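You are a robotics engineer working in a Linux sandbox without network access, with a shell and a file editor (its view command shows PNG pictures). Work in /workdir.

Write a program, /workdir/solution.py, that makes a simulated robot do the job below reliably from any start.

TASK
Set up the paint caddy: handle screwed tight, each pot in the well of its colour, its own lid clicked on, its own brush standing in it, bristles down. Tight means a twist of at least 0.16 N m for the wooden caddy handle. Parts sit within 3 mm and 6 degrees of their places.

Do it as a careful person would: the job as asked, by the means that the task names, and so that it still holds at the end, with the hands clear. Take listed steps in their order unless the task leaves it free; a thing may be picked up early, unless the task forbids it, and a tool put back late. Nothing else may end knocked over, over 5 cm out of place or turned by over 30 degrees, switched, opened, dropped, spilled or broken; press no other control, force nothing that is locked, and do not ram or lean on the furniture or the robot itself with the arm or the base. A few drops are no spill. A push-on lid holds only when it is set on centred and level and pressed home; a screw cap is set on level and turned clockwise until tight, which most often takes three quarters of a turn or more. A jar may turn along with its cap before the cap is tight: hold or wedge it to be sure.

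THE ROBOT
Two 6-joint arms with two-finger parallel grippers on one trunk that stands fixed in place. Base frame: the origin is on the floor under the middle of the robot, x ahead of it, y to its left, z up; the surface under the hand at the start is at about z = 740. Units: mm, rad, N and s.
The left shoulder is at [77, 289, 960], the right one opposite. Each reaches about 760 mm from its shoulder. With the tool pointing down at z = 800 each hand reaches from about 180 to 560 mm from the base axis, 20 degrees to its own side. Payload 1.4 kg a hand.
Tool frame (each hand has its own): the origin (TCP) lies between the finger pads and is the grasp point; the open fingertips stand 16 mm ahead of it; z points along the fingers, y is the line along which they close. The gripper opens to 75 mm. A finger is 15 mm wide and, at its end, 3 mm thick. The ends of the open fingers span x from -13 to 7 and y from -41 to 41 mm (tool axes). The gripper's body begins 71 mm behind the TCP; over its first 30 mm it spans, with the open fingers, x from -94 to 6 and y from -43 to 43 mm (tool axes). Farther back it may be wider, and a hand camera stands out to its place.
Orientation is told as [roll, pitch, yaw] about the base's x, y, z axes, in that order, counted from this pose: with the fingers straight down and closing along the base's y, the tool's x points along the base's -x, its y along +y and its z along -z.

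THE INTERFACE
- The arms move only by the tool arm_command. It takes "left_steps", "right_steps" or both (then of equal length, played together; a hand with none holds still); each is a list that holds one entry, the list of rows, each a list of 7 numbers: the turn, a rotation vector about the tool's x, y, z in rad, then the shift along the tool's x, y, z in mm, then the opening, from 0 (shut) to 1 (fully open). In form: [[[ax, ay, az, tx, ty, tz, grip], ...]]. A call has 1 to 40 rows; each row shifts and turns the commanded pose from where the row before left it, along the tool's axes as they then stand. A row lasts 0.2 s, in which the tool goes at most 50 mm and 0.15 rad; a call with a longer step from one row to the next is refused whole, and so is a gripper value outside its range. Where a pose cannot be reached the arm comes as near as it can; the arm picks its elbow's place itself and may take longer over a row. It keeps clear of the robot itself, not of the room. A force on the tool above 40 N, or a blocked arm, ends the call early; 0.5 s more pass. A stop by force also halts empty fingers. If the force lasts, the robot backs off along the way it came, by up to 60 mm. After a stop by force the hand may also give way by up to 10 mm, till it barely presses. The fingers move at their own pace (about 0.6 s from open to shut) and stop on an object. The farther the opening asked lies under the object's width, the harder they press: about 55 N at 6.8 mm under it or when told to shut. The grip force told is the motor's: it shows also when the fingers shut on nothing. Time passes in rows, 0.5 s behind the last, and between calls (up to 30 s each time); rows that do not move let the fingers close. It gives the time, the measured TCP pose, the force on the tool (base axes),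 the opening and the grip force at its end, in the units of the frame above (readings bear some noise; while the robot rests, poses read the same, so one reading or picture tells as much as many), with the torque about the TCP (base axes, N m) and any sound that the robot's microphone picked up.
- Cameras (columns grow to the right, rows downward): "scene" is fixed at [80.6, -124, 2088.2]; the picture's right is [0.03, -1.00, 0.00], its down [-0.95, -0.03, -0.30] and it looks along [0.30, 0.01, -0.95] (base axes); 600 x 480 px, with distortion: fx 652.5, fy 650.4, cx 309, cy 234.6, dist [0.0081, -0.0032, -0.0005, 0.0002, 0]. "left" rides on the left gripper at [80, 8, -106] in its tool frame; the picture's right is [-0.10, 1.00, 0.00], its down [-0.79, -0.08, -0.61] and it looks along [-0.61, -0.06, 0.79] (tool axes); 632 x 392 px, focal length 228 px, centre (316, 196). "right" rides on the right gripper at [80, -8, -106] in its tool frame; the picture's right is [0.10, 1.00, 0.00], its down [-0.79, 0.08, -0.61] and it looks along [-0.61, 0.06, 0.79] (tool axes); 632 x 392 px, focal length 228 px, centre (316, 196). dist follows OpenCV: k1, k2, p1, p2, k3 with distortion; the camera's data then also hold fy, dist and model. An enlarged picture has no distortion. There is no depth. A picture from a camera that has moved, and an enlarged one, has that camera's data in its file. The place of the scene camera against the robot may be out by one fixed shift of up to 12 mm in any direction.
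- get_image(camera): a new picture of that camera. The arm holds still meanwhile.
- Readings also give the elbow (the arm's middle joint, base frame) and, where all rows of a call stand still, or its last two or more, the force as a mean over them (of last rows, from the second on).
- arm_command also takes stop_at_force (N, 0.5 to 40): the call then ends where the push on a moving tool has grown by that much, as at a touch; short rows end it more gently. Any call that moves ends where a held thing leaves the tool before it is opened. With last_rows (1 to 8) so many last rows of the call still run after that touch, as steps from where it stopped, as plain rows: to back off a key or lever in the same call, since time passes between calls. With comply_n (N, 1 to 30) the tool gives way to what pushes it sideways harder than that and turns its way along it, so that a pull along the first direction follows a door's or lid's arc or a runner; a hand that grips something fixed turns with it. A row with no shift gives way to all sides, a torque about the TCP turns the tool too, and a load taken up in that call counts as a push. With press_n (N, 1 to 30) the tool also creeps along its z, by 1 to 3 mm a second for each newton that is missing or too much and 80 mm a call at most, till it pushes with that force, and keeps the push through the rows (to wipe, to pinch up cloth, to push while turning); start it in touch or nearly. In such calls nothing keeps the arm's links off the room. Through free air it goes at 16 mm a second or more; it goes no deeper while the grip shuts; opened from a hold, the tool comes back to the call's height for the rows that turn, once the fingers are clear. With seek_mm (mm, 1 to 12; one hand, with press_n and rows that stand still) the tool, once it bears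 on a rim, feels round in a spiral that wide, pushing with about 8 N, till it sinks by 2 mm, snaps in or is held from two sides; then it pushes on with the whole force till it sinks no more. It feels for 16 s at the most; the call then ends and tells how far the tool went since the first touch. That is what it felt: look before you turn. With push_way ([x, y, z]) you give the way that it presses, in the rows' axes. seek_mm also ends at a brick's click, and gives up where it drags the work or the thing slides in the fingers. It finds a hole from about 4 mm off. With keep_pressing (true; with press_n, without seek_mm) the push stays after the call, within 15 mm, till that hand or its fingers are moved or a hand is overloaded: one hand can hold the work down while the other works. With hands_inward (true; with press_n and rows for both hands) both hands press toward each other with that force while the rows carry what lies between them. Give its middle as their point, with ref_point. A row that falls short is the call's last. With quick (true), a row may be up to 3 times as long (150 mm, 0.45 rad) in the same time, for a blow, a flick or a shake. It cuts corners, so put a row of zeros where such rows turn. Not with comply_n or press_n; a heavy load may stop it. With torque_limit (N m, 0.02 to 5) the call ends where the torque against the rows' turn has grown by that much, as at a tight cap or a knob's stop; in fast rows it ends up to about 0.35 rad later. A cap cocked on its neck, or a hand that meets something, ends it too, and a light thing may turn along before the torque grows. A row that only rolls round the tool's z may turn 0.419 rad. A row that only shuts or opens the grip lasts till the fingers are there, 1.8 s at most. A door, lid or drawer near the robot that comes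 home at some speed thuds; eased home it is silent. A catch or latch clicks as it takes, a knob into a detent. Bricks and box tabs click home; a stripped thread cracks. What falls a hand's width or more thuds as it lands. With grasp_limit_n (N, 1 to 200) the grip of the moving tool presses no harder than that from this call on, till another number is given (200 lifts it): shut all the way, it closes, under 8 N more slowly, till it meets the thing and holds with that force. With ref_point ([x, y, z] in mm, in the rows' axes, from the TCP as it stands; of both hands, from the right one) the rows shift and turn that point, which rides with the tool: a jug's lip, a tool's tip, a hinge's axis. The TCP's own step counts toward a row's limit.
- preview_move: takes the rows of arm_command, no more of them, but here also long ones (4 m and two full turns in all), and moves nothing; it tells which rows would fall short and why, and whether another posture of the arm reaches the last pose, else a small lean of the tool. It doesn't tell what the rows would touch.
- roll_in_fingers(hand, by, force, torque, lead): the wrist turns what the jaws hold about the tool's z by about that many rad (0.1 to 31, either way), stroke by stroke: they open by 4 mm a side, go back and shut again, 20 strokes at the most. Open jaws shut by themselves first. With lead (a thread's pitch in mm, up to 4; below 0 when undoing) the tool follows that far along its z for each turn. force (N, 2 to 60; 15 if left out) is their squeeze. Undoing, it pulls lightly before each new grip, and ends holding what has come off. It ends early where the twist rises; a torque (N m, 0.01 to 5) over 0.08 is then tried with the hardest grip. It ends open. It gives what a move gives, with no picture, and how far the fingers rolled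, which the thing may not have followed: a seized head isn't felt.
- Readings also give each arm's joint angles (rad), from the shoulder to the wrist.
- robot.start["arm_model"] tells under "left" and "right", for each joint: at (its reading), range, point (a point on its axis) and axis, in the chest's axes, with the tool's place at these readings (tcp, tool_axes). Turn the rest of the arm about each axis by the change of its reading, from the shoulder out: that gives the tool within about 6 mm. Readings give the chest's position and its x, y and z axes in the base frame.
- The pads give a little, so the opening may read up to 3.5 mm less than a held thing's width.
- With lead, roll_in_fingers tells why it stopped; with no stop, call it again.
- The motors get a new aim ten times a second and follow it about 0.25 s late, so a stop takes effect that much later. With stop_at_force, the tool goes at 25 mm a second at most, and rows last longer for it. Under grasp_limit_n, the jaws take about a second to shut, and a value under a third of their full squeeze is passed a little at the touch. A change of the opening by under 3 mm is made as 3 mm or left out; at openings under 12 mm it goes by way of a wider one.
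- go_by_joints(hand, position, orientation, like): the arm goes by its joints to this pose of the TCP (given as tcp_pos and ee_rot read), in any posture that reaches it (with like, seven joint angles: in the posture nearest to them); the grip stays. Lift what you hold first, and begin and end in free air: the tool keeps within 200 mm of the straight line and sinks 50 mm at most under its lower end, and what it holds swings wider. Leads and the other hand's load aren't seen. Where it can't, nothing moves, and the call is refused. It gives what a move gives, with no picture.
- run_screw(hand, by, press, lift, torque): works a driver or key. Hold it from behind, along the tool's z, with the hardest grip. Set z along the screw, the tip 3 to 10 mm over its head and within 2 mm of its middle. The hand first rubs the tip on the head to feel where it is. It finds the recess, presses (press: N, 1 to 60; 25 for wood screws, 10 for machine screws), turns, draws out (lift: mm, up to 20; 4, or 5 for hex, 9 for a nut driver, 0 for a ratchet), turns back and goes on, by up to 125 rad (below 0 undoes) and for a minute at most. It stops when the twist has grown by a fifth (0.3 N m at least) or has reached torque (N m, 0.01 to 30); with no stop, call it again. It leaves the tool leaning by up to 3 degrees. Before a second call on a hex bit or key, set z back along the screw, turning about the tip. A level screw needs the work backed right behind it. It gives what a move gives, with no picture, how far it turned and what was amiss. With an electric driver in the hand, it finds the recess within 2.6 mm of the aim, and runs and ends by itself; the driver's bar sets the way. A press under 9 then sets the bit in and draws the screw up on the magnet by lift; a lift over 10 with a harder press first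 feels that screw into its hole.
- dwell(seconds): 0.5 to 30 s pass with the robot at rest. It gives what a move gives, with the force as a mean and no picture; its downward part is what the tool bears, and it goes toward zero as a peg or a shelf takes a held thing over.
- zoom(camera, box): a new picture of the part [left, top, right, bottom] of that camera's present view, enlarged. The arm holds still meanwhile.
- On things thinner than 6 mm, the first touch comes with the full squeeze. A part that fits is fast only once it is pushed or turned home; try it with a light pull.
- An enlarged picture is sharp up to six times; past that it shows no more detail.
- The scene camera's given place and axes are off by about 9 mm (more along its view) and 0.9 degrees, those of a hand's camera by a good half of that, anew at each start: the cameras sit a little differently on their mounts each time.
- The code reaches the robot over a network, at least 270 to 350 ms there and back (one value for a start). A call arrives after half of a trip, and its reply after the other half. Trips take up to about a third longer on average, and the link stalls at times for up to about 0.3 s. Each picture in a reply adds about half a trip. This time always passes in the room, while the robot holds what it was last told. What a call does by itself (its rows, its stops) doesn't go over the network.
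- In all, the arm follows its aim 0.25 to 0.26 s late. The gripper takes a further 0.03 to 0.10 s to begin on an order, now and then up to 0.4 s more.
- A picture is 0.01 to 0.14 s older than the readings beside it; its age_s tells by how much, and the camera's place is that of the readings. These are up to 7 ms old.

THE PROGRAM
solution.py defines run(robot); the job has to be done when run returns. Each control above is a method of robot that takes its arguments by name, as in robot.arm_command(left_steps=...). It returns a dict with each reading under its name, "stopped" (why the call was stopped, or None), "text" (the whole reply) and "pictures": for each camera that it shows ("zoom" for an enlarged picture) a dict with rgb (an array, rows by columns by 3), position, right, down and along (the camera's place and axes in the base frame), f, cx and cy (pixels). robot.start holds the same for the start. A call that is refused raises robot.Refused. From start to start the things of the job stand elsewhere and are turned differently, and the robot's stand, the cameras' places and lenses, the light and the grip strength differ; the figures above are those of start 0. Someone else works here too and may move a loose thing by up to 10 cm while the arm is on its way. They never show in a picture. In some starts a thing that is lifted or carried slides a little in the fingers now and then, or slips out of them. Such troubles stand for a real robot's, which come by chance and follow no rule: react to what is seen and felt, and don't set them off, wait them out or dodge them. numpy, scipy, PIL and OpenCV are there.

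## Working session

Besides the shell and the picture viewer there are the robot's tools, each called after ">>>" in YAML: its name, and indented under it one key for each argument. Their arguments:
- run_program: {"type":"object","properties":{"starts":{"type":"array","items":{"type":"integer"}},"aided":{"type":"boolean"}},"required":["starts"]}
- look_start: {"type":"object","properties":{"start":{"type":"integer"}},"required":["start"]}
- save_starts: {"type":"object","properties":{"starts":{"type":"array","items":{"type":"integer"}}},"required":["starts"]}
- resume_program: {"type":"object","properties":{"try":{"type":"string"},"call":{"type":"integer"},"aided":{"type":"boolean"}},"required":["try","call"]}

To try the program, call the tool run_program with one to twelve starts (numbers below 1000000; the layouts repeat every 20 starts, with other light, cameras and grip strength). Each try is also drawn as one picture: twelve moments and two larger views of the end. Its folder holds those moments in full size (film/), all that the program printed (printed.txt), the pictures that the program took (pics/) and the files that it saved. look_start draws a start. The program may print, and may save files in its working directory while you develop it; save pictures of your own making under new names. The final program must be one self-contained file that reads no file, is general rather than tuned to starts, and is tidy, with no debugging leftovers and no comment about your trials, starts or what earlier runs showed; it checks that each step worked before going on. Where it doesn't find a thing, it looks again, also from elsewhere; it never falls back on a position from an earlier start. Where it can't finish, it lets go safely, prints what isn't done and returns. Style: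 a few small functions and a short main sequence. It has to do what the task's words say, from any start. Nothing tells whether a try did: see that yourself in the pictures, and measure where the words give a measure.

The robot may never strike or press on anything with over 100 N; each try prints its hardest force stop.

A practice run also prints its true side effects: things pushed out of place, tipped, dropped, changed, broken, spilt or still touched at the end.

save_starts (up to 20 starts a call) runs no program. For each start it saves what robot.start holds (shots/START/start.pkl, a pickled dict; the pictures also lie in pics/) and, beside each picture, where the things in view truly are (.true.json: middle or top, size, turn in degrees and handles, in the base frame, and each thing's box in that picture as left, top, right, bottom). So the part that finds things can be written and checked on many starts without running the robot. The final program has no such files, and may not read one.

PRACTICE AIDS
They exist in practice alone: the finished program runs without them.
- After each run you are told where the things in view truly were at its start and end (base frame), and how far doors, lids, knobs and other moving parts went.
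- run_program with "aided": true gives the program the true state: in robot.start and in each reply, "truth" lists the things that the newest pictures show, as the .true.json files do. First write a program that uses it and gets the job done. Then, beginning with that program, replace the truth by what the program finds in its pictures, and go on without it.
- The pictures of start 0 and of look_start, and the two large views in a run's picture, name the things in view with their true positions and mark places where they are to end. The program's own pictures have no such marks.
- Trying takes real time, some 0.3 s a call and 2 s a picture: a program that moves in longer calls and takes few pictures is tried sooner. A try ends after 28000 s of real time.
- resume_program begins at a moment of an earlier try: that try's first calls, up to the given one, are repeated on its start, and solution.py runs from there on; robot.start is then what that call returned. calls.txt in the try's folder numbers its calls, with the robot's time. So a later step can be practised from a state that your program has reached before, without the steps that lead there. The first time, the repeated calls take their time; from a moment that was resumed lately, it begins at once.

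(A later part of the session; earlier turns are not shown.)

```bash
cd /workdir; ls; wc -l src/*.py; ls runs | tail -30
```

```text
__pycache__
dev
pics
runs
shots
solution.py
src
src_old1
src_old2
src_old3
src_old4
src_old5
start0
  305 src/p1_base.py
  153 src/p2_vision.py
  172 src/p3_things.py
   96 src/p4_world.py
  149 src/p5_cal.py
  209 src/p5_survey.py
  242 src/p6_moves.py
  352 src/p7_steps.py
   61 src/p8_main.py
 1739 total
037_start86
037_start87
037_start90
037_start93
037_start97
037_start98
037_start99
038_start106
038_start119
038_start86
038_start87
038_start90
038_start98
039_start90
040_start90
041_start90
042_start122
042_start123
042_start124
042_start125
042_start127
042_start128
042_start131
042_start132
043_start129
043_start130
043_start133
043_start134
043_start135
043_start136
```

```bash
cd /workdir; cat src/p1_base.py src/p2_vision.py
```

```text
"""Set up the paint caddy: handle, pots, lids, brushes.

Each arm first calibrates itself on the caddy. Parts are found by fitting their outlines in the
hand cameras' pictures, moved with planned tilted grasps, and checked after every step.
Units: mm, rad, N. Poses are 4 x 4 matrices in the base frame.
"""
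from collections import namedtuple
from contextlib import contextmanager, suppress
from itertools import islice, product

import cv2
import numpy as np
from numpy.linalg import inv, norm
from scipy.ndimage import label, uniform_filter1d
from scipy.spatial.transform import Rotation

TABLE = 740.0
UP = np.array([0.0, 0.0, 1.0])
SIDES = {"left": 1, "right": -1}
COLOURS = ("red", "yellow", "green", "blue")


class Trouble(Exception):
    """A step did not work out."""


# ---------------------------------------------------------------- geometry

def rot(vector):
    return Rotation.from_rotvec(np.array(vector, float)).as_matrix()


def rotvec(matrix):
    return Rotation.from_matrix(matrix).as_rotvec()


def about(axis, angle):
    """Rotation matrices about x (0), y (1) or z (2) for an array of angles."""
    i, j = (axis + 1) % 3, (axis + 2) % 3
    R = np.zeros(np.shape(angle) + (3, 3))
    R[..., axis, axis] = 1
    R[..., i, i] = R[..., j, j] = np.cos(angle)
    R[..., j, i] = np.sin(angle)
    R[..., i, j] = -np.sin(angle)
    return R


def pose(R=np.eye(3), p=(0, 0, 0)):
    T = np.zeros(np.broadcast_shapes(np.shape(R)[:-2], np.shape(p)[:-1]) + (4, 4))
    T[..., :3, :3], T[..., :3, 3], T[..., 3, 3] = R, p, 1
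    return T


def apply(T, points):
    return np.asarray(points, float) @ np.swapaxes(T[..., :3, :3], -1, -2) + (
        T[..., :3, 3] if np.ndim(points) == 1 else T[..., None, :3, 3])


def shifted(T, offset):
    return pose(T[..., :3, :3], T[..., :3, 3] + offset)


def nudged(T, x):
    """The pose moved by a shift and a rotation vector along its own axes."""
    return T @ pose(rot(x[3:]), x[:3])


def difference(A, B):
    """The inverse of nudged: what takes pose A to pose B."""
    D = inv(A) @ B
    return np.concatenate([D[..., :3, 3], rotvec(D[..., :3, :3])], -1)


def unit(v):
    return v / np.maximum(norm(v, axis=-1, keepdims=True), 1e-9)


def tool_pose(position, yaw=0.0, tilt=0.0):
    """Fingers closing level, pointing down but for a tilt toward the direction yaw."""
    return pose(about(2, yaw) @ about(1, np.pi - np.asarray(tilt)), position)


def between(A, B, step=20.0, turn=0.1):
    """Poses along the straight way from A to B, without A."""
    x = difference(A, B)
    n = int(max(norm(x[:3]) / step, norm(x[3:]) / turn)) + 1
    return np.array([nudged(A, x * k / n) for k in range(1, n + 1)])


def jacobian(f, x, steps):
    value = f(x)
    return value, np.column_stack([(f(x + d) - value) / d.sum() for d in np.diag(steps)])


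# ---------------------------------------------------------------- the arms

LOW = np.array([-2.5, -1.45, 0.5, -1.48, 0.15, -2.0])
HIGH = np.array([2.9, 2.0, 2.95, 1.48, 3.0, 2.0])
WRIST = np.array([-44.0, 0.0, -166.3])                         # in the tool frame

FRICTION = np.array([6, 0, 10, 9.5, 9.5, 10.3]) / 1000         # a joint trails its aim by this,
LOADED = np.array([0, 5.3, 1.6, 6, 14, 0]) / 1e5               # and by this per mm of the hand's lever
DROOP = np.array([0, -0.5, -1.5, 2, -8, 0]) / 1e5
STIFFNESS = np.array([80, 80, 80, 10, 10, 10]) * 1000.0        # N mm per rad
WRIST_TORQUE = 1200.0                                          # N mm that a push may ask of it
BACKLASH = np.radians([0.15, 0.08, 0.03, 0.05, 0.12, 0.05])
SAG = np.radians([0, 1.2, 0.6, 4.5, 5.5, 0]) / 1000            # per mm of the hand's lever


def frames(side, q):
    """Tool pose, and a point and the axis of each joint, for joint angles q."""
    s = SIDES[side]
    q = np.moveaxis(np.asarray(q, float), -1, 0)
    links = [about(2, -s * q[0])]
    for axis, angle in ((1, q[1]), (1, q[2]), (1, q[3]), (0, -s * q[4]), (1, q[5])):
        links.append(links[-1] @ about(axis, angle))
    points = [np.broadcast_to([60.0, 300.0 * s, 960.0], q.shape[1:] + (3,))]
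    for R, length in zip(links, ([20, 0, 0], [0, 0, 264], [-60, 0, 245], [0, 0, 74], [0, 0, 0])):
        points.append(points[-1] + R @ np.array(length, float))
    axes = [R[..., k] * sign for R, k, sign in zip(links, (2, 1, 1, 1, 0, 1), (-s, 1, 1, 1, -s, 1))]
    R = links[-1] @ about(0, s * np.pi / 2)
    return pose(R, points[-1] - R @ WRIST), np.stack(points, -2), np.stack(axes, -2)


def levers(side, q):
    """The lever by which the hand's weight turns each joint."""
    T, points, axes = frames(side, q)
    return (np.cross(apply(T, [-35, 0, -100])[..., None, :] - points, -UP) * axes).sum(-1)


def forward(side, q):
    return frames(side, q)[0]


def inverse(side, T):
    """Joint angles for tool poses; the elbow comes out straight where they are too far."""
    s = SIDES[side]
    x, y, height = np.moveaxis(apply(T, WRIST) - [60, 300 * s, 960], -1, 0)
    swing = np.arctan2(y, x)
    R = about(2, -swing) @ T[..., :3, :3]
    pitch = np.arctan2(R[..., 0, 2], R[..., 2, 2]) % (2 * np.pi)
    yaw = np.arccos(np.clip(-s * R[..., 1, 2], -1, 1))
    rest = about(0, s * yaw) @ about(1, -pitch) @ R
    out, up = np.hypot(x, y) - 20 - 74 * np.sin(pitch), height - 74 * np.cos(pitch)
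    fore = np.hypot(60, 245)
    bend = np.arccos(np.clip((out ** 2 + up ** 2 - 264 ** 2 - fore ** 2) / (528 * fore), -1, 1))
    lift = np.arctan2(out, up) - np.arctan2(fore * np.sin(bend), 264 + fore * np.cos(bend))
    elbow = bend + np.arctan2(60, 245)
    roll = np.arctan2(-rest[..., 2, 0], rest[..., 0, 0])
    return np.stack([-s * swing, lift, elbow, pitch - lift - elbow, yaw, roll], -1)


class Arm:
    """One arm, moved by true poses: offsets, sag, backlash and friction are allowed for."""

    def __init__(self, robot, side):
        self.robot, self.side = robot, side
        self.shoulder = np.array([60.0, 300.0 * SIDES[side], 960.0])
        self.errors = np.zeros(18)        # joint offsets, camera seat, sag, base shift and lean
        self.slack = np.zeros(6)
        self.drift = 0                    # rows played since the commanded pose was last known for sure
        self.load = None                  # the part in the fingers
        self.held = self.gripped = None   # its pose in the tool frame: as last seen, and as it was gripped
        self.q = np.delete(robot.start[side + "_joint angles"], 2)
        self.note(robot.start)
        self.rest()
        self.opening = 75.0
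        self.heard = ""
        self.mount = inv(forward(side, self.q)) @ camera_pose(robot.start["pictures"][side])

    def reading(self, reply):
        R = Rotation.from_euler("xyz", reply[self.side + "_ee_rot"]).as_matrix() @ about(1, np.pi)
        return inverse(self.side, pose(R, reply[self.side + "_tcp_pos"]))

    def note(self, reply, passed=()):
        for q in [*passed, self.reading(reply)]:
            self.slack = np.clip(self.slack - (q - self.q), -BACKLASH, BACKLASH)
            self.q = q
        self.force = np.array(reply.get(self.side + "_mean force", reply[self.side + "_contact_force"]))
        self.twist = reply[self.side + "_ft_torque"][2]
        self.width = reply[self.side + "_width"]
        if self.load:
            self.load.pose = self.tool @ self.held

    def bending(self, q, errors):
        """True joint angles less their readings, backlash aside."""
        return errors[:6] + SAG * (1 + errors[12]) * levers(self.side, q)

    def base(self, errors):
        return nudged(pose(p=self.shoulder), [*errors[13:], 0]) @ pose(p=-self.shoulder)

    def at(self, q, errors=None):
        """The tool's true pose at these joint readings."""
        errors = self.errors if errors is None else errors
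        return self.base(errors) @ forward(self.side, q + self.bending(q, errors))

    @property
    def tool(self):
        return self.at(self.q + self.slack)

    @property
    def eye(self):
        """The camera's true pose in the tool frame."""
        return nudged(self.mount, self.errors[6:12])

    def joints(self, T):
        q = inverse(self.side, inv(self.base(self.errors)) @ T)
        return q - self.bending(q, self.errors)

    def room(self, T):
        """How far the nearest joint is from its limit at these poses; below 0 is out of reach."""
        q = self.joints(T)
        return np.minimum(q - LOW, HIGH - q).min(-1)

    def send(self, aims, **options):
        """Play joint aims as rows of round numbers, each making up for the rounding of the last."""
        rows = []
        for goal in forward(self.side, np.array(aims)):
            for T in between(self.commanded, goal, 47, 0.143):
                x = difference(self.commanded, T)
                x = np.r_[x[:3].round(1), x[3:].round(3)]
                self.commanded = nudged(self.commanded, x)
                rows.append([*x[3:].tolist(), *x[:3].tolist(), self.opening / 75])
        for first in range(0, len(rows), 40):
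            reply = self.robot.arm_command(**{self.side + "_steps": [rows[first:first + 40]]}, **options)
            self.heard += " ".join(line for line in reply["text"].splitlines() if line.startswith("heard"))
            self.drift += 1000 if "out of reach" in reply["text"] else len(rows[first:first + 40])
            lost = self.load and ("left the tool" in reply["text"] or reply[self.side + "_width"] < self.width - 6)
            if lost or reply["stopped"]:
                self.load = None if lost else self.load
                self.note(reply)
                self.rest()
                self.drift = 1000
                raise Trouble("a part slipped from the fingers" if lost else reply["stopped"])
        self.aim = np.array(aims[-1])
        return reply

    def rest(self):
        self.aim, self.way, self.push = self.q.copy(), np.zeros(6), 0.0
        self.commanded = forward(self.side, self.q)

    def anchor(self):
        """Make the commanded pose known again where a stop or many rows left it in doubt. Needs free air."""
        if self.drift < 120:
            return
        T = forward(self.side, self.q)
        angles = Rotation.from_matrix(T[:3, :3] @ about(1, np.pi)).as_euler("xyz")
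        with suppress(self.robot.Refused):
            reply = self.robot.go_by_joints(hand=self.side, position=T[:3, 3].tolist(), orientation=angles.tolist(),
                                            like=np.insert(self.q, 2, 0).tolist())
            self.rest()
            self.note(reply)
            self.drift = 0

    def yielding(self, q, pushes):
        """How far the joints give under downward pushes, which lean a little where the wrist is too weak."""
        T, points, axes = frames(self.side, q)
        reach = T[:, None, :3, 3] - points
        out, drop = reach[:, 3] * [1, 1, 0], np.maximum(-reach[:, 3, 2], 50)
        aside = np.clip((pushes * norm(out, axis=1) - WRIST_TORQUE) / drop, 0, 0.3 * pushes)
        forces = unit(out) * aside[:, None] - UP * pushes[:, None]
        return (np.cross(axes, reach) * forces[:, None]).sum(-1) / STIFFNESS

    def follow(self, path, push=0.0):
        """Move through joint angles, leading each joint by its friction and by a downward push."""
        slack, last, aims, passed = self.slack, self.q + self.slack, [], []
        for q in np.clip(path, LOW, HIGH):
            moving = abs(q - last) > 0.0015
            self.way = np.where(moving, np.sign(q - last), self.way)
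            slack = np.where(moving, -self.way * BACKLASH, slack)
            last = np.where(moving, q, last)
            passed.append(last - slack)
            lever = levers(self.side, q)
            aims.append(passed[-1] + self.way * (FRICTION + LOADED * abs(lever)) + DROOP * lever)
        pushes = np.interp(np.arange(1, len(aims) + 1), [0, min(len(aims), 8)], [self.push, push])
        aims, self.push = list(aims + self.yielding(np.array(passed), pushes)), push
        self.note(self.send(aims + aims[-1:] * 2), passed[:-1])

    def line(self, T, step=20.0):
        self.follow(self.joints(between(self.tool, T, step)))

    def swing(self, T):
        """Go to a pose with all joints turning evenly."""
        start, end = self.q + self.slack, self.joints(T)
        share = np.linspace(0, 1, int(abs(end - start).max() / 0.09) + 4)[1:, None]
        self.follow(start + (end - start) * (share + share ** 2 * (3 - 2 * share)) / 2)

    def settle(self, T, within=1.0):
        for _ in range(3):
            self.line(T, 3)
            if norm(self.tool[:2, 3] - T[:2, 3]) < within:
                break

    def press(self, T, push):
        """Stay over T at the present height, pushing down."""
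        self.follow(self.joints(np.array([shifted(T, UP * (self.tool[2, 3] - T[2, 3]))] * 4)), push)

    def grip(self, opening, **options):
        self.opening = float(np.clip(opening, 0, 75))
        self.note(self.send([self.aim] * 2, **options))


def camera_pose(picture):
    axes = np.column_stack([picture[k] for k in ("right", "down", "along")])
    return pose(Rotation.from_matrix(axes).as_matrix(), picture["position"])


# ---------------------------------------------------------------- seeing

TINTS = {"red": (1, 14, 0.45, 1.2), "yellow": (50, 11, 0.55, 1.2),      # hue, its spread,
         "green": (123, 35, 0.28, 1.2), "blue": (222, 30, 0.35, 1.2),   # saturation from, to
         "pale": (42, 12, 0.17, 0.45), "brown": (28, 9, 0.3, 0.62)}


def ramp(x, width):
    return np.clip(x / width + 0.5, 0, 1)


def sample(image, pixels):
    """Values from 0 to 1 out of an image of whole numbers."""
    values = cv2.remap(image, pixels.astype(np.float32), None, cv2.INTER_LINEAR)
    return values / np.float32(np.iinfo(image.dtype).max)


class View:
    """A picture with its camera's pose. Pixels that are not free are hidden by the hand."""

    def __init__(self, picture, T, white=None):
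        rgb = picture["rgb"].astype(np.float32)
        if white is None:
            top, bottom = rgb.max(2), rgb.min(2)
            grey = (bottom > 0.7 * top) & (top < 250)
            white = np.median(rgb[grey & (top >= np.percentile(top[grey], 50))], 0)
        self.T, self.rgb, self.white = T, picture["rgb"], white
        self.f = np.array([picture["f"], picture.get("fy", picture["f"])])
        self.centre = np.array([picture["cx"], picture["cy"]]) - 0.5
        self.light = np.uint16(cv2.GaussianBlur((rgb / 255) ** 2.2, (0, 0), 0.6) * 65534)
        self.free = np.full(rgb.shape[:2], 255, np.uint8)
        self.maps = {"any": self.free.copy()}

    def map(self, tint):
        """How much each pixel looks like this tint. A glossy one may be washed out."""
        if tint not in self.maps:
            hue, spread, low, high = TINTS[tint.split()[-1]]
            H, S, V = cv2.split(cv2.cvtColor(cv2.GaussianBlur(self.rgb / self.white, (0, 0), 0.6), cv2.COLOR_RGB2HSV))
            lit = ramp(V - 0.6, 0.3) if tint == "pale" else ramp(V - 0.1, 0.08)
            strong = (ramp(S - low, 0.1) + ramp(S - (0.15 if "glossy" in tint else low), 0.1)) / 2
            like = ramp(spread - abs((H - hue + 180) % 360 - 180), spread * 0.4)
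            self.maps[tint] = np.uint8(255 * like * strong * ramp(high - S, 0.1) * lit)
        return self.maps[tint]

    def pixels(self, points):
        v = (points - self.T[:3, 3]) @ self.T[:3, :3]
        u = v[..., :2] / np.maximum(v[..., 2:], 1) * self.f + self.centre
        return np.where(v[..., 2:] > 1, np.clip(u, -2e4, 2e4), -2e4)

    def rays(self, pixels):
        u = (np.asarray(pixels, float) - self.centre) / self.f
        return unit(np.concatenate([u, np.ones_like(u[..., :1])], -1) @ self.T[:3, :3].T)

    def on_level(self, pixels, z):
        rays = self.rays(pixels)
        return self.T[:3, 3] + rays * (z - self.T[2, 3]) / np.minimum(rays[..., 2:], -1e-3)

    def scale(self, point):
        """Pixels per mm at this point."""
        return self.f[0] / max((point - self.T[:3, 3]) @ self.T[:3, 2], 30)

    def cover(self, hulls, margin=0):
        """The pixels that these convex sets of points take up."""
        mask = np.zeros(self.free.shape, np.uint8)
        for points in hulls:
            u = self.pixels(points)
            u = u[u[:, 0] > -2e4]
            if len(u) > 2:
                cv2.fillConvexPoly(mask, cv2.convexHull(np.int32(u * 8)), 1, shift=3)
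        return cv2.dilate(mask, np.ones((2 * int(margin) + 1,) * 2, np.uint8)) > 0

    def edges(self, tints, points, tangents, normals, reach, fine):
        """Look across a predicted outline for where its tint ends or, if fine, for any edge."""
        u, inner = self.pixels(points), self.pixels(points - 2.5 * normals)
        across = unit(self.pixels(points + tangents) - u)[:, ::-1] * [1, -1]
        across *= np.sign(((u - inner) * across).sum(1))[:, None]
        offsets = np.arange(-reach - 4, reach + 4.1, 0.5)
        spots = np.concatenate([u[:, None] + across[:, None] * offsets[:, None], inner[:, None]], 1)
        inside = np.zeros(spots.shape[:2])
        for tint in set(tints):
            inside[tints == tint] = sample(self.map(tint), spots[tints == tint])
        anchor, inside, spots = inside[:, -1:], uniform_filter1d(inside[:, :-1], 5, axis=1), spots[:, :-1]
        light = sample(self.light, spots) * (255 / self.white) ** 2.2
        contrast = norm(np.gradient(light, axis=1), axis=2)
        sharp = contrast / (uniform_filter1d(norm(light, axis=2), 9, axis=1) + 0.05)
        free = uniform_filter1d(sample(self.free, spots), 11, axis=1) > 0.99
        drop = np.clip(np.roll(inside, 4, 1) - np.roll(inside, -4, 1), 0, 1)
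        if fine:
            drop = np.maximum(drop, 0.6 * np.minimum(2 * anchor, 1) * ramp(sharp - 0.035, 0.03))
        drop *= free * (abs(offsets) <= reach)
        row = np.arange(len(u))
        best = np.argmax(drop * sharp ** 0.5 * np.exp(-0.5 * (offsets / reach) ** 2), 1).clip(4, len(offsets) - 5)
        found = drop[row, best] > 0.3
        best += np.argmax(contrast[row[:, None], best[:, None] + np.arange(-2, 3)], 1) - 2
        a, b, c = (contrast[row, best + k] for k in (-1, 0, 1))
        offset = offsets[best] + np.clip((c - a) / np.maximum(2 * b - a - c, 1e-6), -2, 2) / 4
        return u + across * offset[:, None], across, found, free[:, len(offsets) // 2]


def unhidden(points, eye, others):
    """Which points can be seen from eye past the other things."""
    steps = np.r_[2:20:2, 20:200:5]
    sights = points[:, None] + unit(eye - points)[:, None] * steps[:, None]
    clear = np.ones(len(points), bool)
    for other in others:
        if other.distance(sights[::8, ::3]).min() < 40:
            clear &= (other.distance(sights) > np.minimum(0.15 * steps - 1, 1)).all(1)
    return clear


class Fit:
    """A thing's pose, refined until its outline lies on the edges in the views.

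    spread is how far the guess may be off along and about the thing's own axes.
    """

    def __init__(self, thing, views, guess, spread, reach=8.0, others=()):
        spread, x = np.maximum(spread, 1e-6), np.zeros(6)
        others = [other for other in others if other is not thing]
        for stage, share in enumerate((1, 0.7, 0.5, 0.3, 0.15, 0.08, 0)):
            T, seen, self.visible = nudged(guess, x), [], 0
            for view in views:
                outline = thing.outline(apply(inv(T), view.T[:3, 3]))
                clear = unhidden(apply(T, outline[1]), view.T[:3, 3], others)
                if not clear.any():
                    continue
                tints, points, tangents, normals = (column[clear] for column in outline)
                scale = view.scale(T[:3, 3])
                span = np.clip(reach * share * scale, 3, 60)
                u, across, found, free = view.edges(tints, apply(T, points), tangents @ T[:3, :3].T,
                                                    normals @ T[:3, :3].T, span, stage > 3)
                seen.append((view, points[found], u[found], across[found], max(span / 4, 0.7, scale / 4)))
                self.visible += (free & (found | (tints != "any"))).sum()

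            def misses(x):
                T = nudged(guess, x)
                return np.concatenate([[]] + [((view.pixels(apply(T, points)) - u) * across).sum(1) / width
                                              for view, points, u, across, width in seen])

            for _ in range(3):
                miss, J = jacobian(misses, x, [1e-2] * 3 + [1e-4] * 3)
                weighted = J.T / (1 + miss ** 2) ** 1.5
                self.covariance = inv(weighted @ J + np.diag(spread ** -2.0))
                x = x - self.covariance @ (weighted @ miss + x / spread ** 2)
        self.pose = nudged(guess, x)
        self.count, self.weight = int((abs(misses(x)) < 2).sum()), (1 / (1 + misses(x) ** 2)).sum()
        self.share = self.count / max(self.visible, self.count, 1)
        self.seen, self.miss = seen, misses(x)  # DEV

    def good(self, count=25, share=0.6):
        return self.count >= count and self.share >= share
```

```bash
cd /workdir; cat src/p3_things.py src/p4_world.py src/p5_cal.py
```

```text
# ---------------------------------------------------------------- the things

PROFILES = {"pot": [(0, 23.2), (1, 24), (62, 24)],                      # height, radius of what is painted
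            "lid": [(0, 27.3), (0.6, 27.8), (19.6, 27.8), (22, 25.7)],
            "brush": [(41.5, 5.8), (92, 5.8), (108, 7.3), (136, 7.3), (148.5, 5)],
            "handle": [(0, 15), (18, 15), (27, 10), (73, 10), (80.5, 17), (96, 18), (100, 17.7), (109, 13)]}
HOLLOW = {"pot": 1, "lid": -1}                                          # the open end, along z


def box_distance(T, low, high, points):
    p = apply(inv(T), points)
    return np.maximum(low - p, p - high).max(-1)


class Part:
    """A pot, lid, brush or handle. Its frame lies in its foot, z along it."""

    def __init__(self, kind, tint):
        self.kind, self.tint, self.name = kind, tint, f"{tint} {kind}"
        self.profile = np.array(PROFILES[kind], float)
        self.length = self.profile[-1, 0]
        self.pose = self.home = None      # where it is, and where it was last taken from
        self.stops = []                   # where it has been set down on its way

    def radius(self, z):
        return np.interp(z, *self.profile.T)

    def depth(self, p, foot=0):
        """Distance from the surface for points in its own frame, below 0 inside."""
        return np.maximum(np.hypot(p[..., 0], p[..., 1]) - self.radius(p[..., 2]),
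                          np.maximum(foot - p[..., 2], p[..., 2] - self.length))

    def painted(self, p):
        return self.depth(p, self.profile[0, 0])

    def distance(self, points):
        return self.depth(apply(inv(self.pose), points))

    def hull(self, T=None):
        ring = ellipse(0, 0, 1, 1, 12)[0]
        rings = [ring * self.radius(z) + UP * z for z in np.unique([0, *self.profile[:, 0]])]
        return apply(self.pose if T is None else T, np.vstack(rings))

    def outline(self, eye):
        """Points of the silhouette seen from eye, with their tangents and outward normals."""
        sides = np.diff(self.profile, axis=0)
        faces = np.vstack([[-1, 0], unit(sides)[:, ::-1] * [-1, 1], [1, 0]])      # normals: up, out
        ring, rows = ellipse(0, 0, 1, 1, 64)[0], []
        for (z, r), below, above in zip(self.profile, faces, faces[1:]):
            points, normals = ring * r + UP * z, [ring * out + UP * up for up, out in (below, above)]
            edge = np.prod([((eye - points) * n).sum(1) for n in normals], 0) < 0
            rows += list(zip(points[edge], np.cross(ring, UP)[edge], unit(sum(normals))[edge]))[::1 if r > 9 else 2]
        for (z, r), side, (up, out) in zip(self.profile, sides, faces[1:]):
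            cos = (out * r - up * (eye[2] - z)) / (out * np.hypot(*eye[:2]))
            for turn in [np.arccos(cos), -np.arccos(cos)] if abs(cos) < 1 else []:
                way = about(2, np.arctan2(eye[1], eye[0]) + turn)[:, 0]
                along = way * side[1] + UP * side[0]
                rows += [(way * r + UP * z + along * share, unit(along), way * out + UP * up)
                         for share in np.arange(1.5, norm(side) - 1, 2.5) / norm(side)]
        points, tangents, normals = (np.array(column) for column in zip(*rows))
        sights = (points + normals)[:, None] + unit(eye - points)[:, None] * np.arange(-120, 120, 3.0)[:, None]
        keep = self.painted(sights).min(1) > 0
        tints = np.full(len(points), "glossy " + self.tint if self.tint in COLOURS else self.tint)
        outline = [column[keep] for column in (tints, points, tangents, normals)]
        return self.with_glare(outline, eye) if self.kind in HOLLOW else outline

    def with_glare(self, outline, eye):
        """Seen at a low angle, the closed end shines: its rim then is an edge all round, of no sure tint."""
        end, ring = -HOLLOW[self.kind], ellipse(0, 0, 1, 1, 64)[0]
        z, r = self.profile[-1 if end > 0 else 0]
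        if not 0 < end * unit(eye - UP * z)[2] < 0.45:
            return outline
        rim = np.full(len(ring), "any"), ring * r + UP * z, np.cross(ring, UP), unit(ring + UP * end)
        return [np.concatenate([old[outline[1][:, 2] != z], new]) for old, new in zip(outline, rim)]


class Box:
    """A wooden box. Its frame lies in the middle of its top, x along it."""
    pose = None

    def depth(self, p):
        return np.maximum((abs(p[..., :2]) - self.HALF).max(-1), abs(p[..., 2] + self.HEIGHT / 2) - self.HEIGHT / 2)

    painted = depth

    def distance(self, points):
        return self.depth(apply(inv(self.pose), points))

    def hull(self, T=None):
        corners = np.array(list(product((-1, 1), (-1, 1), (-1, 0)))) * [*self.HALF, self.HEIGHT]
        return apply(self.pose if T is None else T, corners)


class Block(Box):
    """The block that the brushes come in."""
    HALF, HEIGHT = np.array([95.0, 28.0]), 48.0
    kind, tint, name = "block", "brown", "brush block"

    def outline(self, eye):
        half, middle, axes, rows = np.r_[self.HALF, self.HEIGHT / 2], -UP * self.HEIGHT / 2, np.eye(3), []
        for k, signs in product(range(3), product((-1, 1), repeat=2)):
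            faces = np.delete(axes, k, 0) * np.array(signs)[:, None]
            edge = middle + faces.sum(0) * half
            if np.prod(faces @ (eye - edge)) < 0:
                rows += [(edge + axes[k] * t, axes[k], unit(faces.sum(0))) for t in np.arange(5 - half[k], half[k] - 4, 4)]
        return (np.array([self.tint] * len(rows)), *(np.array(column) for column in zip(*rows)))


def ellipse(x, y, a, b, n):
    t = np.linspace(0, 2 * np.pi, n, endpoint=False)
    return np.c_[x + a * np.cos(t), y + b * np.sin(t), 0 * t], unit(np.c_[b * np.cos(t), a * np.sin(t), 0 * t])


class Caddy(Box):
    HALF, HEIGHT, ROW = np.array([175.6, 45.7]), 32.0, 6.05
    WELLS = dict(zip(COLOURS, (-137.0, -62.0, 62.0, 137.0)))
    SEATS = {"handle": 0.0, "pot": -24.0, "lid": 28.0, "brush": -21.0}
    kind, tint, name = "caddy", "pale", "caddy"

    def place(self, part):
        """Where this part belongs."""
        return self.pose @ pose(p=[self.WELLS.get(part.tint, 0), self.ROW, self.SEATS[part.kind]])

    def bears(self, part):
        """Whether a part is known to reach over its top."""
        return part.pose is not None and (abs(part.hull(inv(self.pose) @ part.pose)[:, :2]) < self.HALF).all(1).any()

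    def outline(self, eye):
        parts = []
        for colour, x in self.WELLS.items():
            points, normals = ellipse(x, self.ROW, 26.45, 26.45, 32)
            parts += [("pale", points, -normals), (colour, *ellipse(x, -33.35, 19.65, 8.95, 20))]
        for sign in (1, -1):
            for axis, n in ((0, 10), (1, 40)):
                points, normals = np.zeros((2, n, 3))
                points[:, axis], normals[:, axis] = sign * self.HALF[axis], sign
                points[:, 1 - axis] = np.linspace(-1, 1, n) * (self.HALF[1 - axis] - 9)
                parts.append(("pale", points, normals))
        tints = np.concatenate([[tint] * len(points) for tint, points, _ in parts])
        points, normals = (np.vstack([part[k] for part in parts]) for k in (1, 2))
        return tints, points, np.cross(normals, UP), normals

    def search(self, view, middle, span, yaws, scales=(1,)):
        """The pose near middle at which the caddy's top best matches the view, seen from above."""
        cell, half = 4.0, 48
        xs, ys = (middle[k] + np.arange(-span[k] - cell * half, span[k] + cell * half + 1, cell) for k in (0, 1))
        u = view.pixels(np.stack(np.meshgrid(xs, ys, [TABLE + self.HEIGHT]), -1)[:, :, 0])
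        code = {"pale": (1, 0, 0), "red": (0, 1, 0), "green": (0, -1, 0), "yellow": (0, 0, 1), "blue": (0, 0, -1)}
        plan = sum(sample(view.map(tint) & view.free, u)[..., None] * np.float32(c) for tint, c in code.items())
        plan = cv2.GaussianBlur(plan, (0, 0), 1)
        grid = np.stack(np.meshgrid(*[np.arange(-half, half + 1) * cell] * 2), -1)
        best = (-np.inf, None)
        for yaw in yaws:
            for scale in scales:
                local = grid @ about(2, yaw)[:2, :2] / scale
                stencil = np.zeros(grid.shape[:2] + (3,), np.float32)
                stencil[(abs(local) < self.HALF + 12).all(-1), 0] = -1
                stencil[(abs(local) < self.HALF).all(-1), 0] = 1
                for colour, x in self.WELLS.items():
                    stencil[norm(local - [x, self.ROW], axis=-1) < 26, 0] = -1
                    stencil[norm((local - [x, -33]) / [20, 9], axis=-1) < 1] = 5 * np.array(code[colour])
                _, score, _, (i, j) = cv2.minMaxLoc(cv2.matchTemplate(plan, stencil, cv2.TM_CCORR) / scale ** 2)
                if score > best[0]:
                    best = score, pose(about(2, yaw), [xs[i + half], ys[j + half], TABLE + self.HEIGHT])
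        return best[1]


def levelled(T):
    """The pose nearest to T in which the caddy stands on the table."""
    return pose(about(2, np.arctan2(T[1, 0], T[0, 0])), [T[0, 3], T[1, 3], TABLE + Caddy.HEIGHT])


# ---------------------------------------------------------------- keeping clear

# Along a finger: z, the x of its far edge, its thickness.
FINGER = [(16.5, -7, 3), (0, -20, 7), (-20, -38, 14), (-35, -55, 21), (-52, -93, 30), (-68, -94, 30)]


def hand_hulls(opening):
    """The hand as convex sets of points in the tool frame."""
    finger = np.array([[x, opening / 2 + y, z] for z, far, thick in FINGER for x in (7.5, far) for y in (0, thick)])
    body = np.array([[x, y, z] for x in (-94, 8) for y in (-45, 45) for z in (-66, -170)])
    return [finger[k:k + 8] * [1, sign, 1] for k in range(0, 20, 4) for sign in (1, -1)] + [body]


def hand_balls(side, opening):
    """The hand as balls (x, y, z, radius) in the tool frame."""
    balls = []
    for z in np.arange(16.5, -69, -8.5):
        far, thick = (np.interp(-z, [-row[0] for row in FINGER], [row[k] for row in FINGER]) for k in (1, 2))
        balls += [[x, sign * (opening / 2 + y), z, 1] for x in np.linspace(7, far, int((7 - far) / 18) + 2)
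                  for y in (0, thick) for sign in (1, -1)]
    balls += [[x, y, -80, 14] for x in np.linspace(-84, -2, 6) for y in np.linspace(-35, 35, 5)]
    balls += [[-44, 0, z, 34] for z in (-110, -140, -170)] + [[x, 0, -117, 10] for x in range(0, 80, 15)]
    return np.array(balls + [[89, 9 * SIDES[side], -118, 25]])


def arm_balls(arm, q):
    """Middles and radii of balls that cover the wrist and the forearm."""
    _, points, axes = frames(arm.side, q)
    elbow, joint, wrist = (points[..., k, :] for k in (2, 3, 4))
    out = axes[..., 4, :] * SIDES[arm.side]
    return np.stack([wrist + out * 40, wrist + out * 80, joint, (2 * joint + elbow) / 3], -2), [42, 42, 50, 45]


class World:
    """What is known of the table."""

    def __init__(self, arms):
        self.arms = arms
        self.caddy, self.block = Caddy(), Block()
        self.handle = Part("handle", "brown")
        self.pots, self.lids, self.brushes = ([Part(kind, c) for c in COLOURS] for kind in ("pot", "lid", "brush"))
        self.parts = [self.handle, *self.pots, *self.lids, *self.brushes]
        self.spots = []            # where things have stood: table is under them, the leaflet behind them
        self.seated = []           # the parts that are in their places
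        self.dead_ends = []        # the tool poses at which a step failed
        self.bold = False          # whether cramped poses will do
        self.surveyed, self.sweeps = False, 0
        self.active = arms[0]      # the arm that moved last

    def set_caddy(self, T):
        self.caddy.pose = T
        for part in self.seated:
            part.pose = self.caddy.place(part)

    @contextmanager
    def supposing(self, poses):
        """Put things elsewhere, or away, for a while."""
        real = {thing: thing.pose for thing in poses}
        for thing in poses:
            thing.pose = poses[thing]
        yield
        for thing in poses:
            thing.pose = real[thing]

    def todo(self):
        return [part for part in self.parts if part not in self.seated]

    def things(self, but=None):
        return [thing for thing in (self.caddy, self.block, *self.parts) if thing.pose is not None and thing is not but]

    def clearance(self, points, radii, skip=()):
        """The least gap that each set of balls leaves to the things around."""
        gaps = [box_distance(np.eye(4), [-200, -450, 0], [170, 450, 895], points)]
        if self.surveyed:
            ys, spots = np.arange(-900, 900, 20), np.array(self.spots)
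            back = (spots[:, 0] + 50 - np.maximum(abs(ys[:, None] - spots[:, 1]) - 40, 0)).max(1)
            back = np.interp(points[..., 1], ys, np.maximum(back, 590))
            gaps.append(back + 0.36 * (points[..., 2] - TABLE) - points[..., 0])
        else:
            gaps.append(points[..., 2] - 895)
        low, high = points.reshape(-1, 3).min(0), points.reshape(-1, 3).max(0)
        for thing in self.things():
            if thing not in skip:
                middle = thing.pose[:3, 3]
                if norm(middle - np.clip(middle, low, high)) < (240 if thing is self.caddy else 170):
                    gaps.append(thing.distance(points))
        return (np.min(gaps, 0) - radii).min(-1)

    def gap(self, arm, T, opening, skip=()):
        """The least gap around the arm at each of these tool poses; that to the table counts fourfold."""
        balls = hand_balls(arm.side, opening)
        middles, radii = arm_balls(arm, arm.joints(T))
        points, radii = np.concatenate([apply(T, balls[:, :3]), middles], -2), np.r_[balls[:, 3], radii]
        return np.minimum(4 * ((points[..., 2] - radii).min(-1) - TABLE), self.clearance(points, radii, skip))


# ---------------------------------------------------------------- looking and calibrating

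def look(arm, points=None):
    """A view from the hand's camera, enlarged on these points if any are given."""
    if points is None:
        picture = arm.robot.get_image(camera=arm.side)["pictures"][arm.side]
    else:
        u = arm.lens.pixels(apply(inv(arm.tool @ arm.eye), points))
        size = np.array(arm.lens.free.shape[::-1])
        low, high = np.clip(u.min(0), 0, size), np.clip(u.max(0), 0, size)
        half = (size - 0.01) * np.clip(((high - low) / size).max(), 0.2, 1) / 2
        middle = np.clip((low + high) / 2, half, size - half)
        box = np.r_[middle - half, middle + half].tolist()
        picture = arm.robot.zoom(camera=arm.side, box=box)["pictures"]["zoom"]
    q = inverse(arm.side, camera_pose(picture) @ inv(arm.mount)) + arm.slack
    view = View(picture, arm.at(q) @ arm.eye, None if points is None else arm.white)
    view.q, view.tool, arm.white = q, arm.at(q), view.white
    view.free[view.cover([apply(view.tool, h) for h in hand_hulls(arm.width)], arm.doubt * view.f[0] / 130)] = 0
    return view


def fan(arm):
    """Poses high over the arm's half of the table, from which its camera sweeps it."""
    s = SIDES[arm.side]
    return [tool_pose([x, y * s, 980], yaw * s, tilt) for x, y, yaw, tilt in
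            ((270, 480, -0.9, 0), (280, 450, 0.3, 0), (400, 520, 0.6, 0.3), (490, 400, 0, 0.5), (400, 300, 0, 0.15),
             (490, 100, -0.2, 0.5), (380, 100, -0.3, 0.15), (280, 100, -0.4, 0), (260, 150, -1.4, 0), (260, 130, 0.9, 0))]


def parking(arm):
    s = SIDES[arm.side]
    return tool_pose([240, 500 * s, 1040], 0.7 * s, 0.3)


def spot_caddy(world, view, anywhere):
    """Search a view for the caddy, near its last place or anywhere, and fit it freely."""
    caddy = world.caddy
    if anywhere:
        guess = caddy.search(view, (480, view.T[1, 3]), (220, 420), np.radians(np.arange(0, 360, 8)), (0.92, 1.08))
    else:
        yaws = np.arctan2(caddy.pose[1, 0], caddy.pose[0, 0]) + np.linspace(-0.2, 0.2, 7)
        guess = caddy.search(view, caddy.pose[:3, 3], (110, 110), yaws, (0.88, 1, 1.14))
    return Fit(caddy, [view], guess, [30] * 3 + [0.1] * 3, 20)


def find_caddy(world, arm):
    for T in np.roll(fan(arm), -4, 0):
        arm.swing(T)
        view = look(arm)
        fit = spot_caddy(world, view, True)
        shot(view, 'find: %d %.2f' % (fit.count, fit.share), [fit], [(world.caddy, fit.pose)])  # DEV
        if fit.good(130, 0.75):
            world.caddy.pose = levelled(fit.pose)
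            return
    if world.caddy.pose is None:
        raise Trouble("the caddy is not to be seen")


def solve_errors(arm, sightings, caddy, freedom):
    """Fit the arm's errors, and the caddy's place on the table as far as it is free, to the sightings.

    A sighting holds joint readings, the caddy in the camera's frame and its covariance.
    """
    Q, seen, covariances = (np.array(column) for column in zip(*sightings))
    spread = np.r_[[0.03, 0.015, 0.015, 0.05, 0.05, 0.05], [7] * 3, [0.006] * 3, 0.2, [10, 10, 15], [0.015] * 2,
                   np.array([100, 100, 0.3]) * freedom]

    def placed(x):
        return nudged(caddy, [x[18], x[19], 0, 0, 0, x[20]])

    def misses(x, dq=0):
        return difference(seen, inv(arm.at(Q + dq, x[:18]) @ nudged(arm.mount, x[6:12])) @ placed(x))

    x = np.r_[arm.errors, 0, 0, 0]
    loose = np.stack([misses(x, dq) - misses(x) for dq in np.eye(6) * 0.001], -1)
    weights = inv(np.linalg.cholesky(2 * covariances + loose @ loose.swapaxes(1, 2)))
    for _ in range(4):
        miss, J = jacobian(lambda x: np.r_[(weights @ misses(x)[..., None]).ravel(), x / spread], x, spread * 1e-3)
        x = x - spread * np.linalg.lstsq(J * spread, miss, rcond=None)[0]
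    arm.errors = x[:18]
    return placed(x), norm(miss[:-len(x)].reshape(-1, 6), axis=1)


def calibration_poses(arm, caddy, count):
    """Poses high over the table from which the caddy is in view, as unlike each other as can be."""
    rng, n, aim = np.random.default_rng(0), 8000, caddy.pose[:3, 3]
    places = rng.uniform([220, aim[1] - 350, 940], [520, aim[1] + 350, 1020], (n, 3))
    T = tool_pose(places, rng.uniform(-2, 2, n), rng.uniform(-0.4, 0.9, n)) @ pose(about(0, rng.uniform(-0.5, 0.5, n)))
    T = T[(arm.room(T) > 0.08) & (T[:, 1, 3] * SIDES[arm.side] > -150)]
    corners = apply(caddy.pose, [[x, y, 0] for x in (-150, 0, 150) for y in (-45, 45)])
    u = arm.lens.pixels(apply(inv(T @ arm.eye), corners))
    inside = ((u > [30, 15]) & (u < [600, 150])).all(-1).sum(-1)
    eye = (T @ arm.eye)[:, :3, 3]
    keep = (inside >= 4) & (eye[:, 2] > 970) & (unit(eye - aim)[:, 2] > 0.45) & (eye[:, 0] > 170)
    T, q, near = T[keep], arm.joints(T[keep]), 1 - norm(eye[keep] - aim, axis=1) / 1000
    chosen = [int(np.argmax(near))]
    while len(chosen) < count:
        chosen.append(int(np.argmax(norm(q[:, None] - q[chosen], axis=2).min(1) * near)))
    return T[[chosen[0]] + sorted(chosen[1:], key=lambda i: q[i, 5])]


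def sight_caddy(world, arm):
    """Look at the caddy from many poses, fitting the arm's errors on the way."""
    for attempt in range(3):
        if attempt or world.caddy.pose is None:
            find_caddy(world, arm)
        sightings = []
        for T in calibration_poses(arm, world.caddy, 11):
            arm.swing(T)
            view = look(arm)
            fit = spot_caddy(world, view, False)
            shot(view, 'cal: %d %.2f' % (fit.count, fit.share), [fit], [(world.caddy, fit.pose)])  # DEV
            if fit.good(90, 0.75):
                sightings.append((view.q, inv(view.T) @ fit.pose, fit.covariance))
                world.caddy.pose, misses = solve_errors(arm, sightings, world.caddy.pose, 1)
        print('cal', arm.side, misses, world.caddy.pose[:2, 3], np.degrees(arm.errors[:6]), arm.errors[6:9], arm.errors[12:16], np.degrees(arm.errors[16:]))  # DEV
        if len(sightings) >= 6 and max(misses) < 5:
            arm.swing(parking(arm))
            return sightings, world.caddy.pose
    raise Trouble(f"the {arm.side} arm could not be calibrated")


def calibrate(world):
    """Calibrate both arms in one frame. The first makes sure that the caddy stayed where it was."""
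    left, right = world.arms
    for arm in world.arms:
        arm.swing(parking(arm))
    for _ in range(3):
        (first, A), (second, B) = sight_caddy(world, left), sight_caddy(world, right)
        for arm, sightings in ((left, first), (right, second)):
            world.caddy.pose, _ = solve_errors(arm, sightings, nudged(A, difference(A, B) / 2), 1e-4)
            arm.doubt = 1
        left.swing(calibration_poses(left, world.caddy, 1)[0])
        fit = spot_caddy(world, look(left), False)
        left.swing(parking(left))
        print('check', fit.count, fit.share, difference(world.caddy.pose, fit.pose))  # DEV
        if fit.good(90, 0.75) and norm(fit.pose[:2, 3] - world.caddy.pose[:2, 3]) < 6:
            return
    raise Trouble("the caddy does not keep still")


def make_arms(robot):
    arms = [Arm(robot, side) for side in SIDES]
    for arm in arms:
        arm.lens, arm.doubt = View(robot.start["pictures"][arm.side], np.eye(4)), 12
        arm.white = arm.lens.white
    return arms
```

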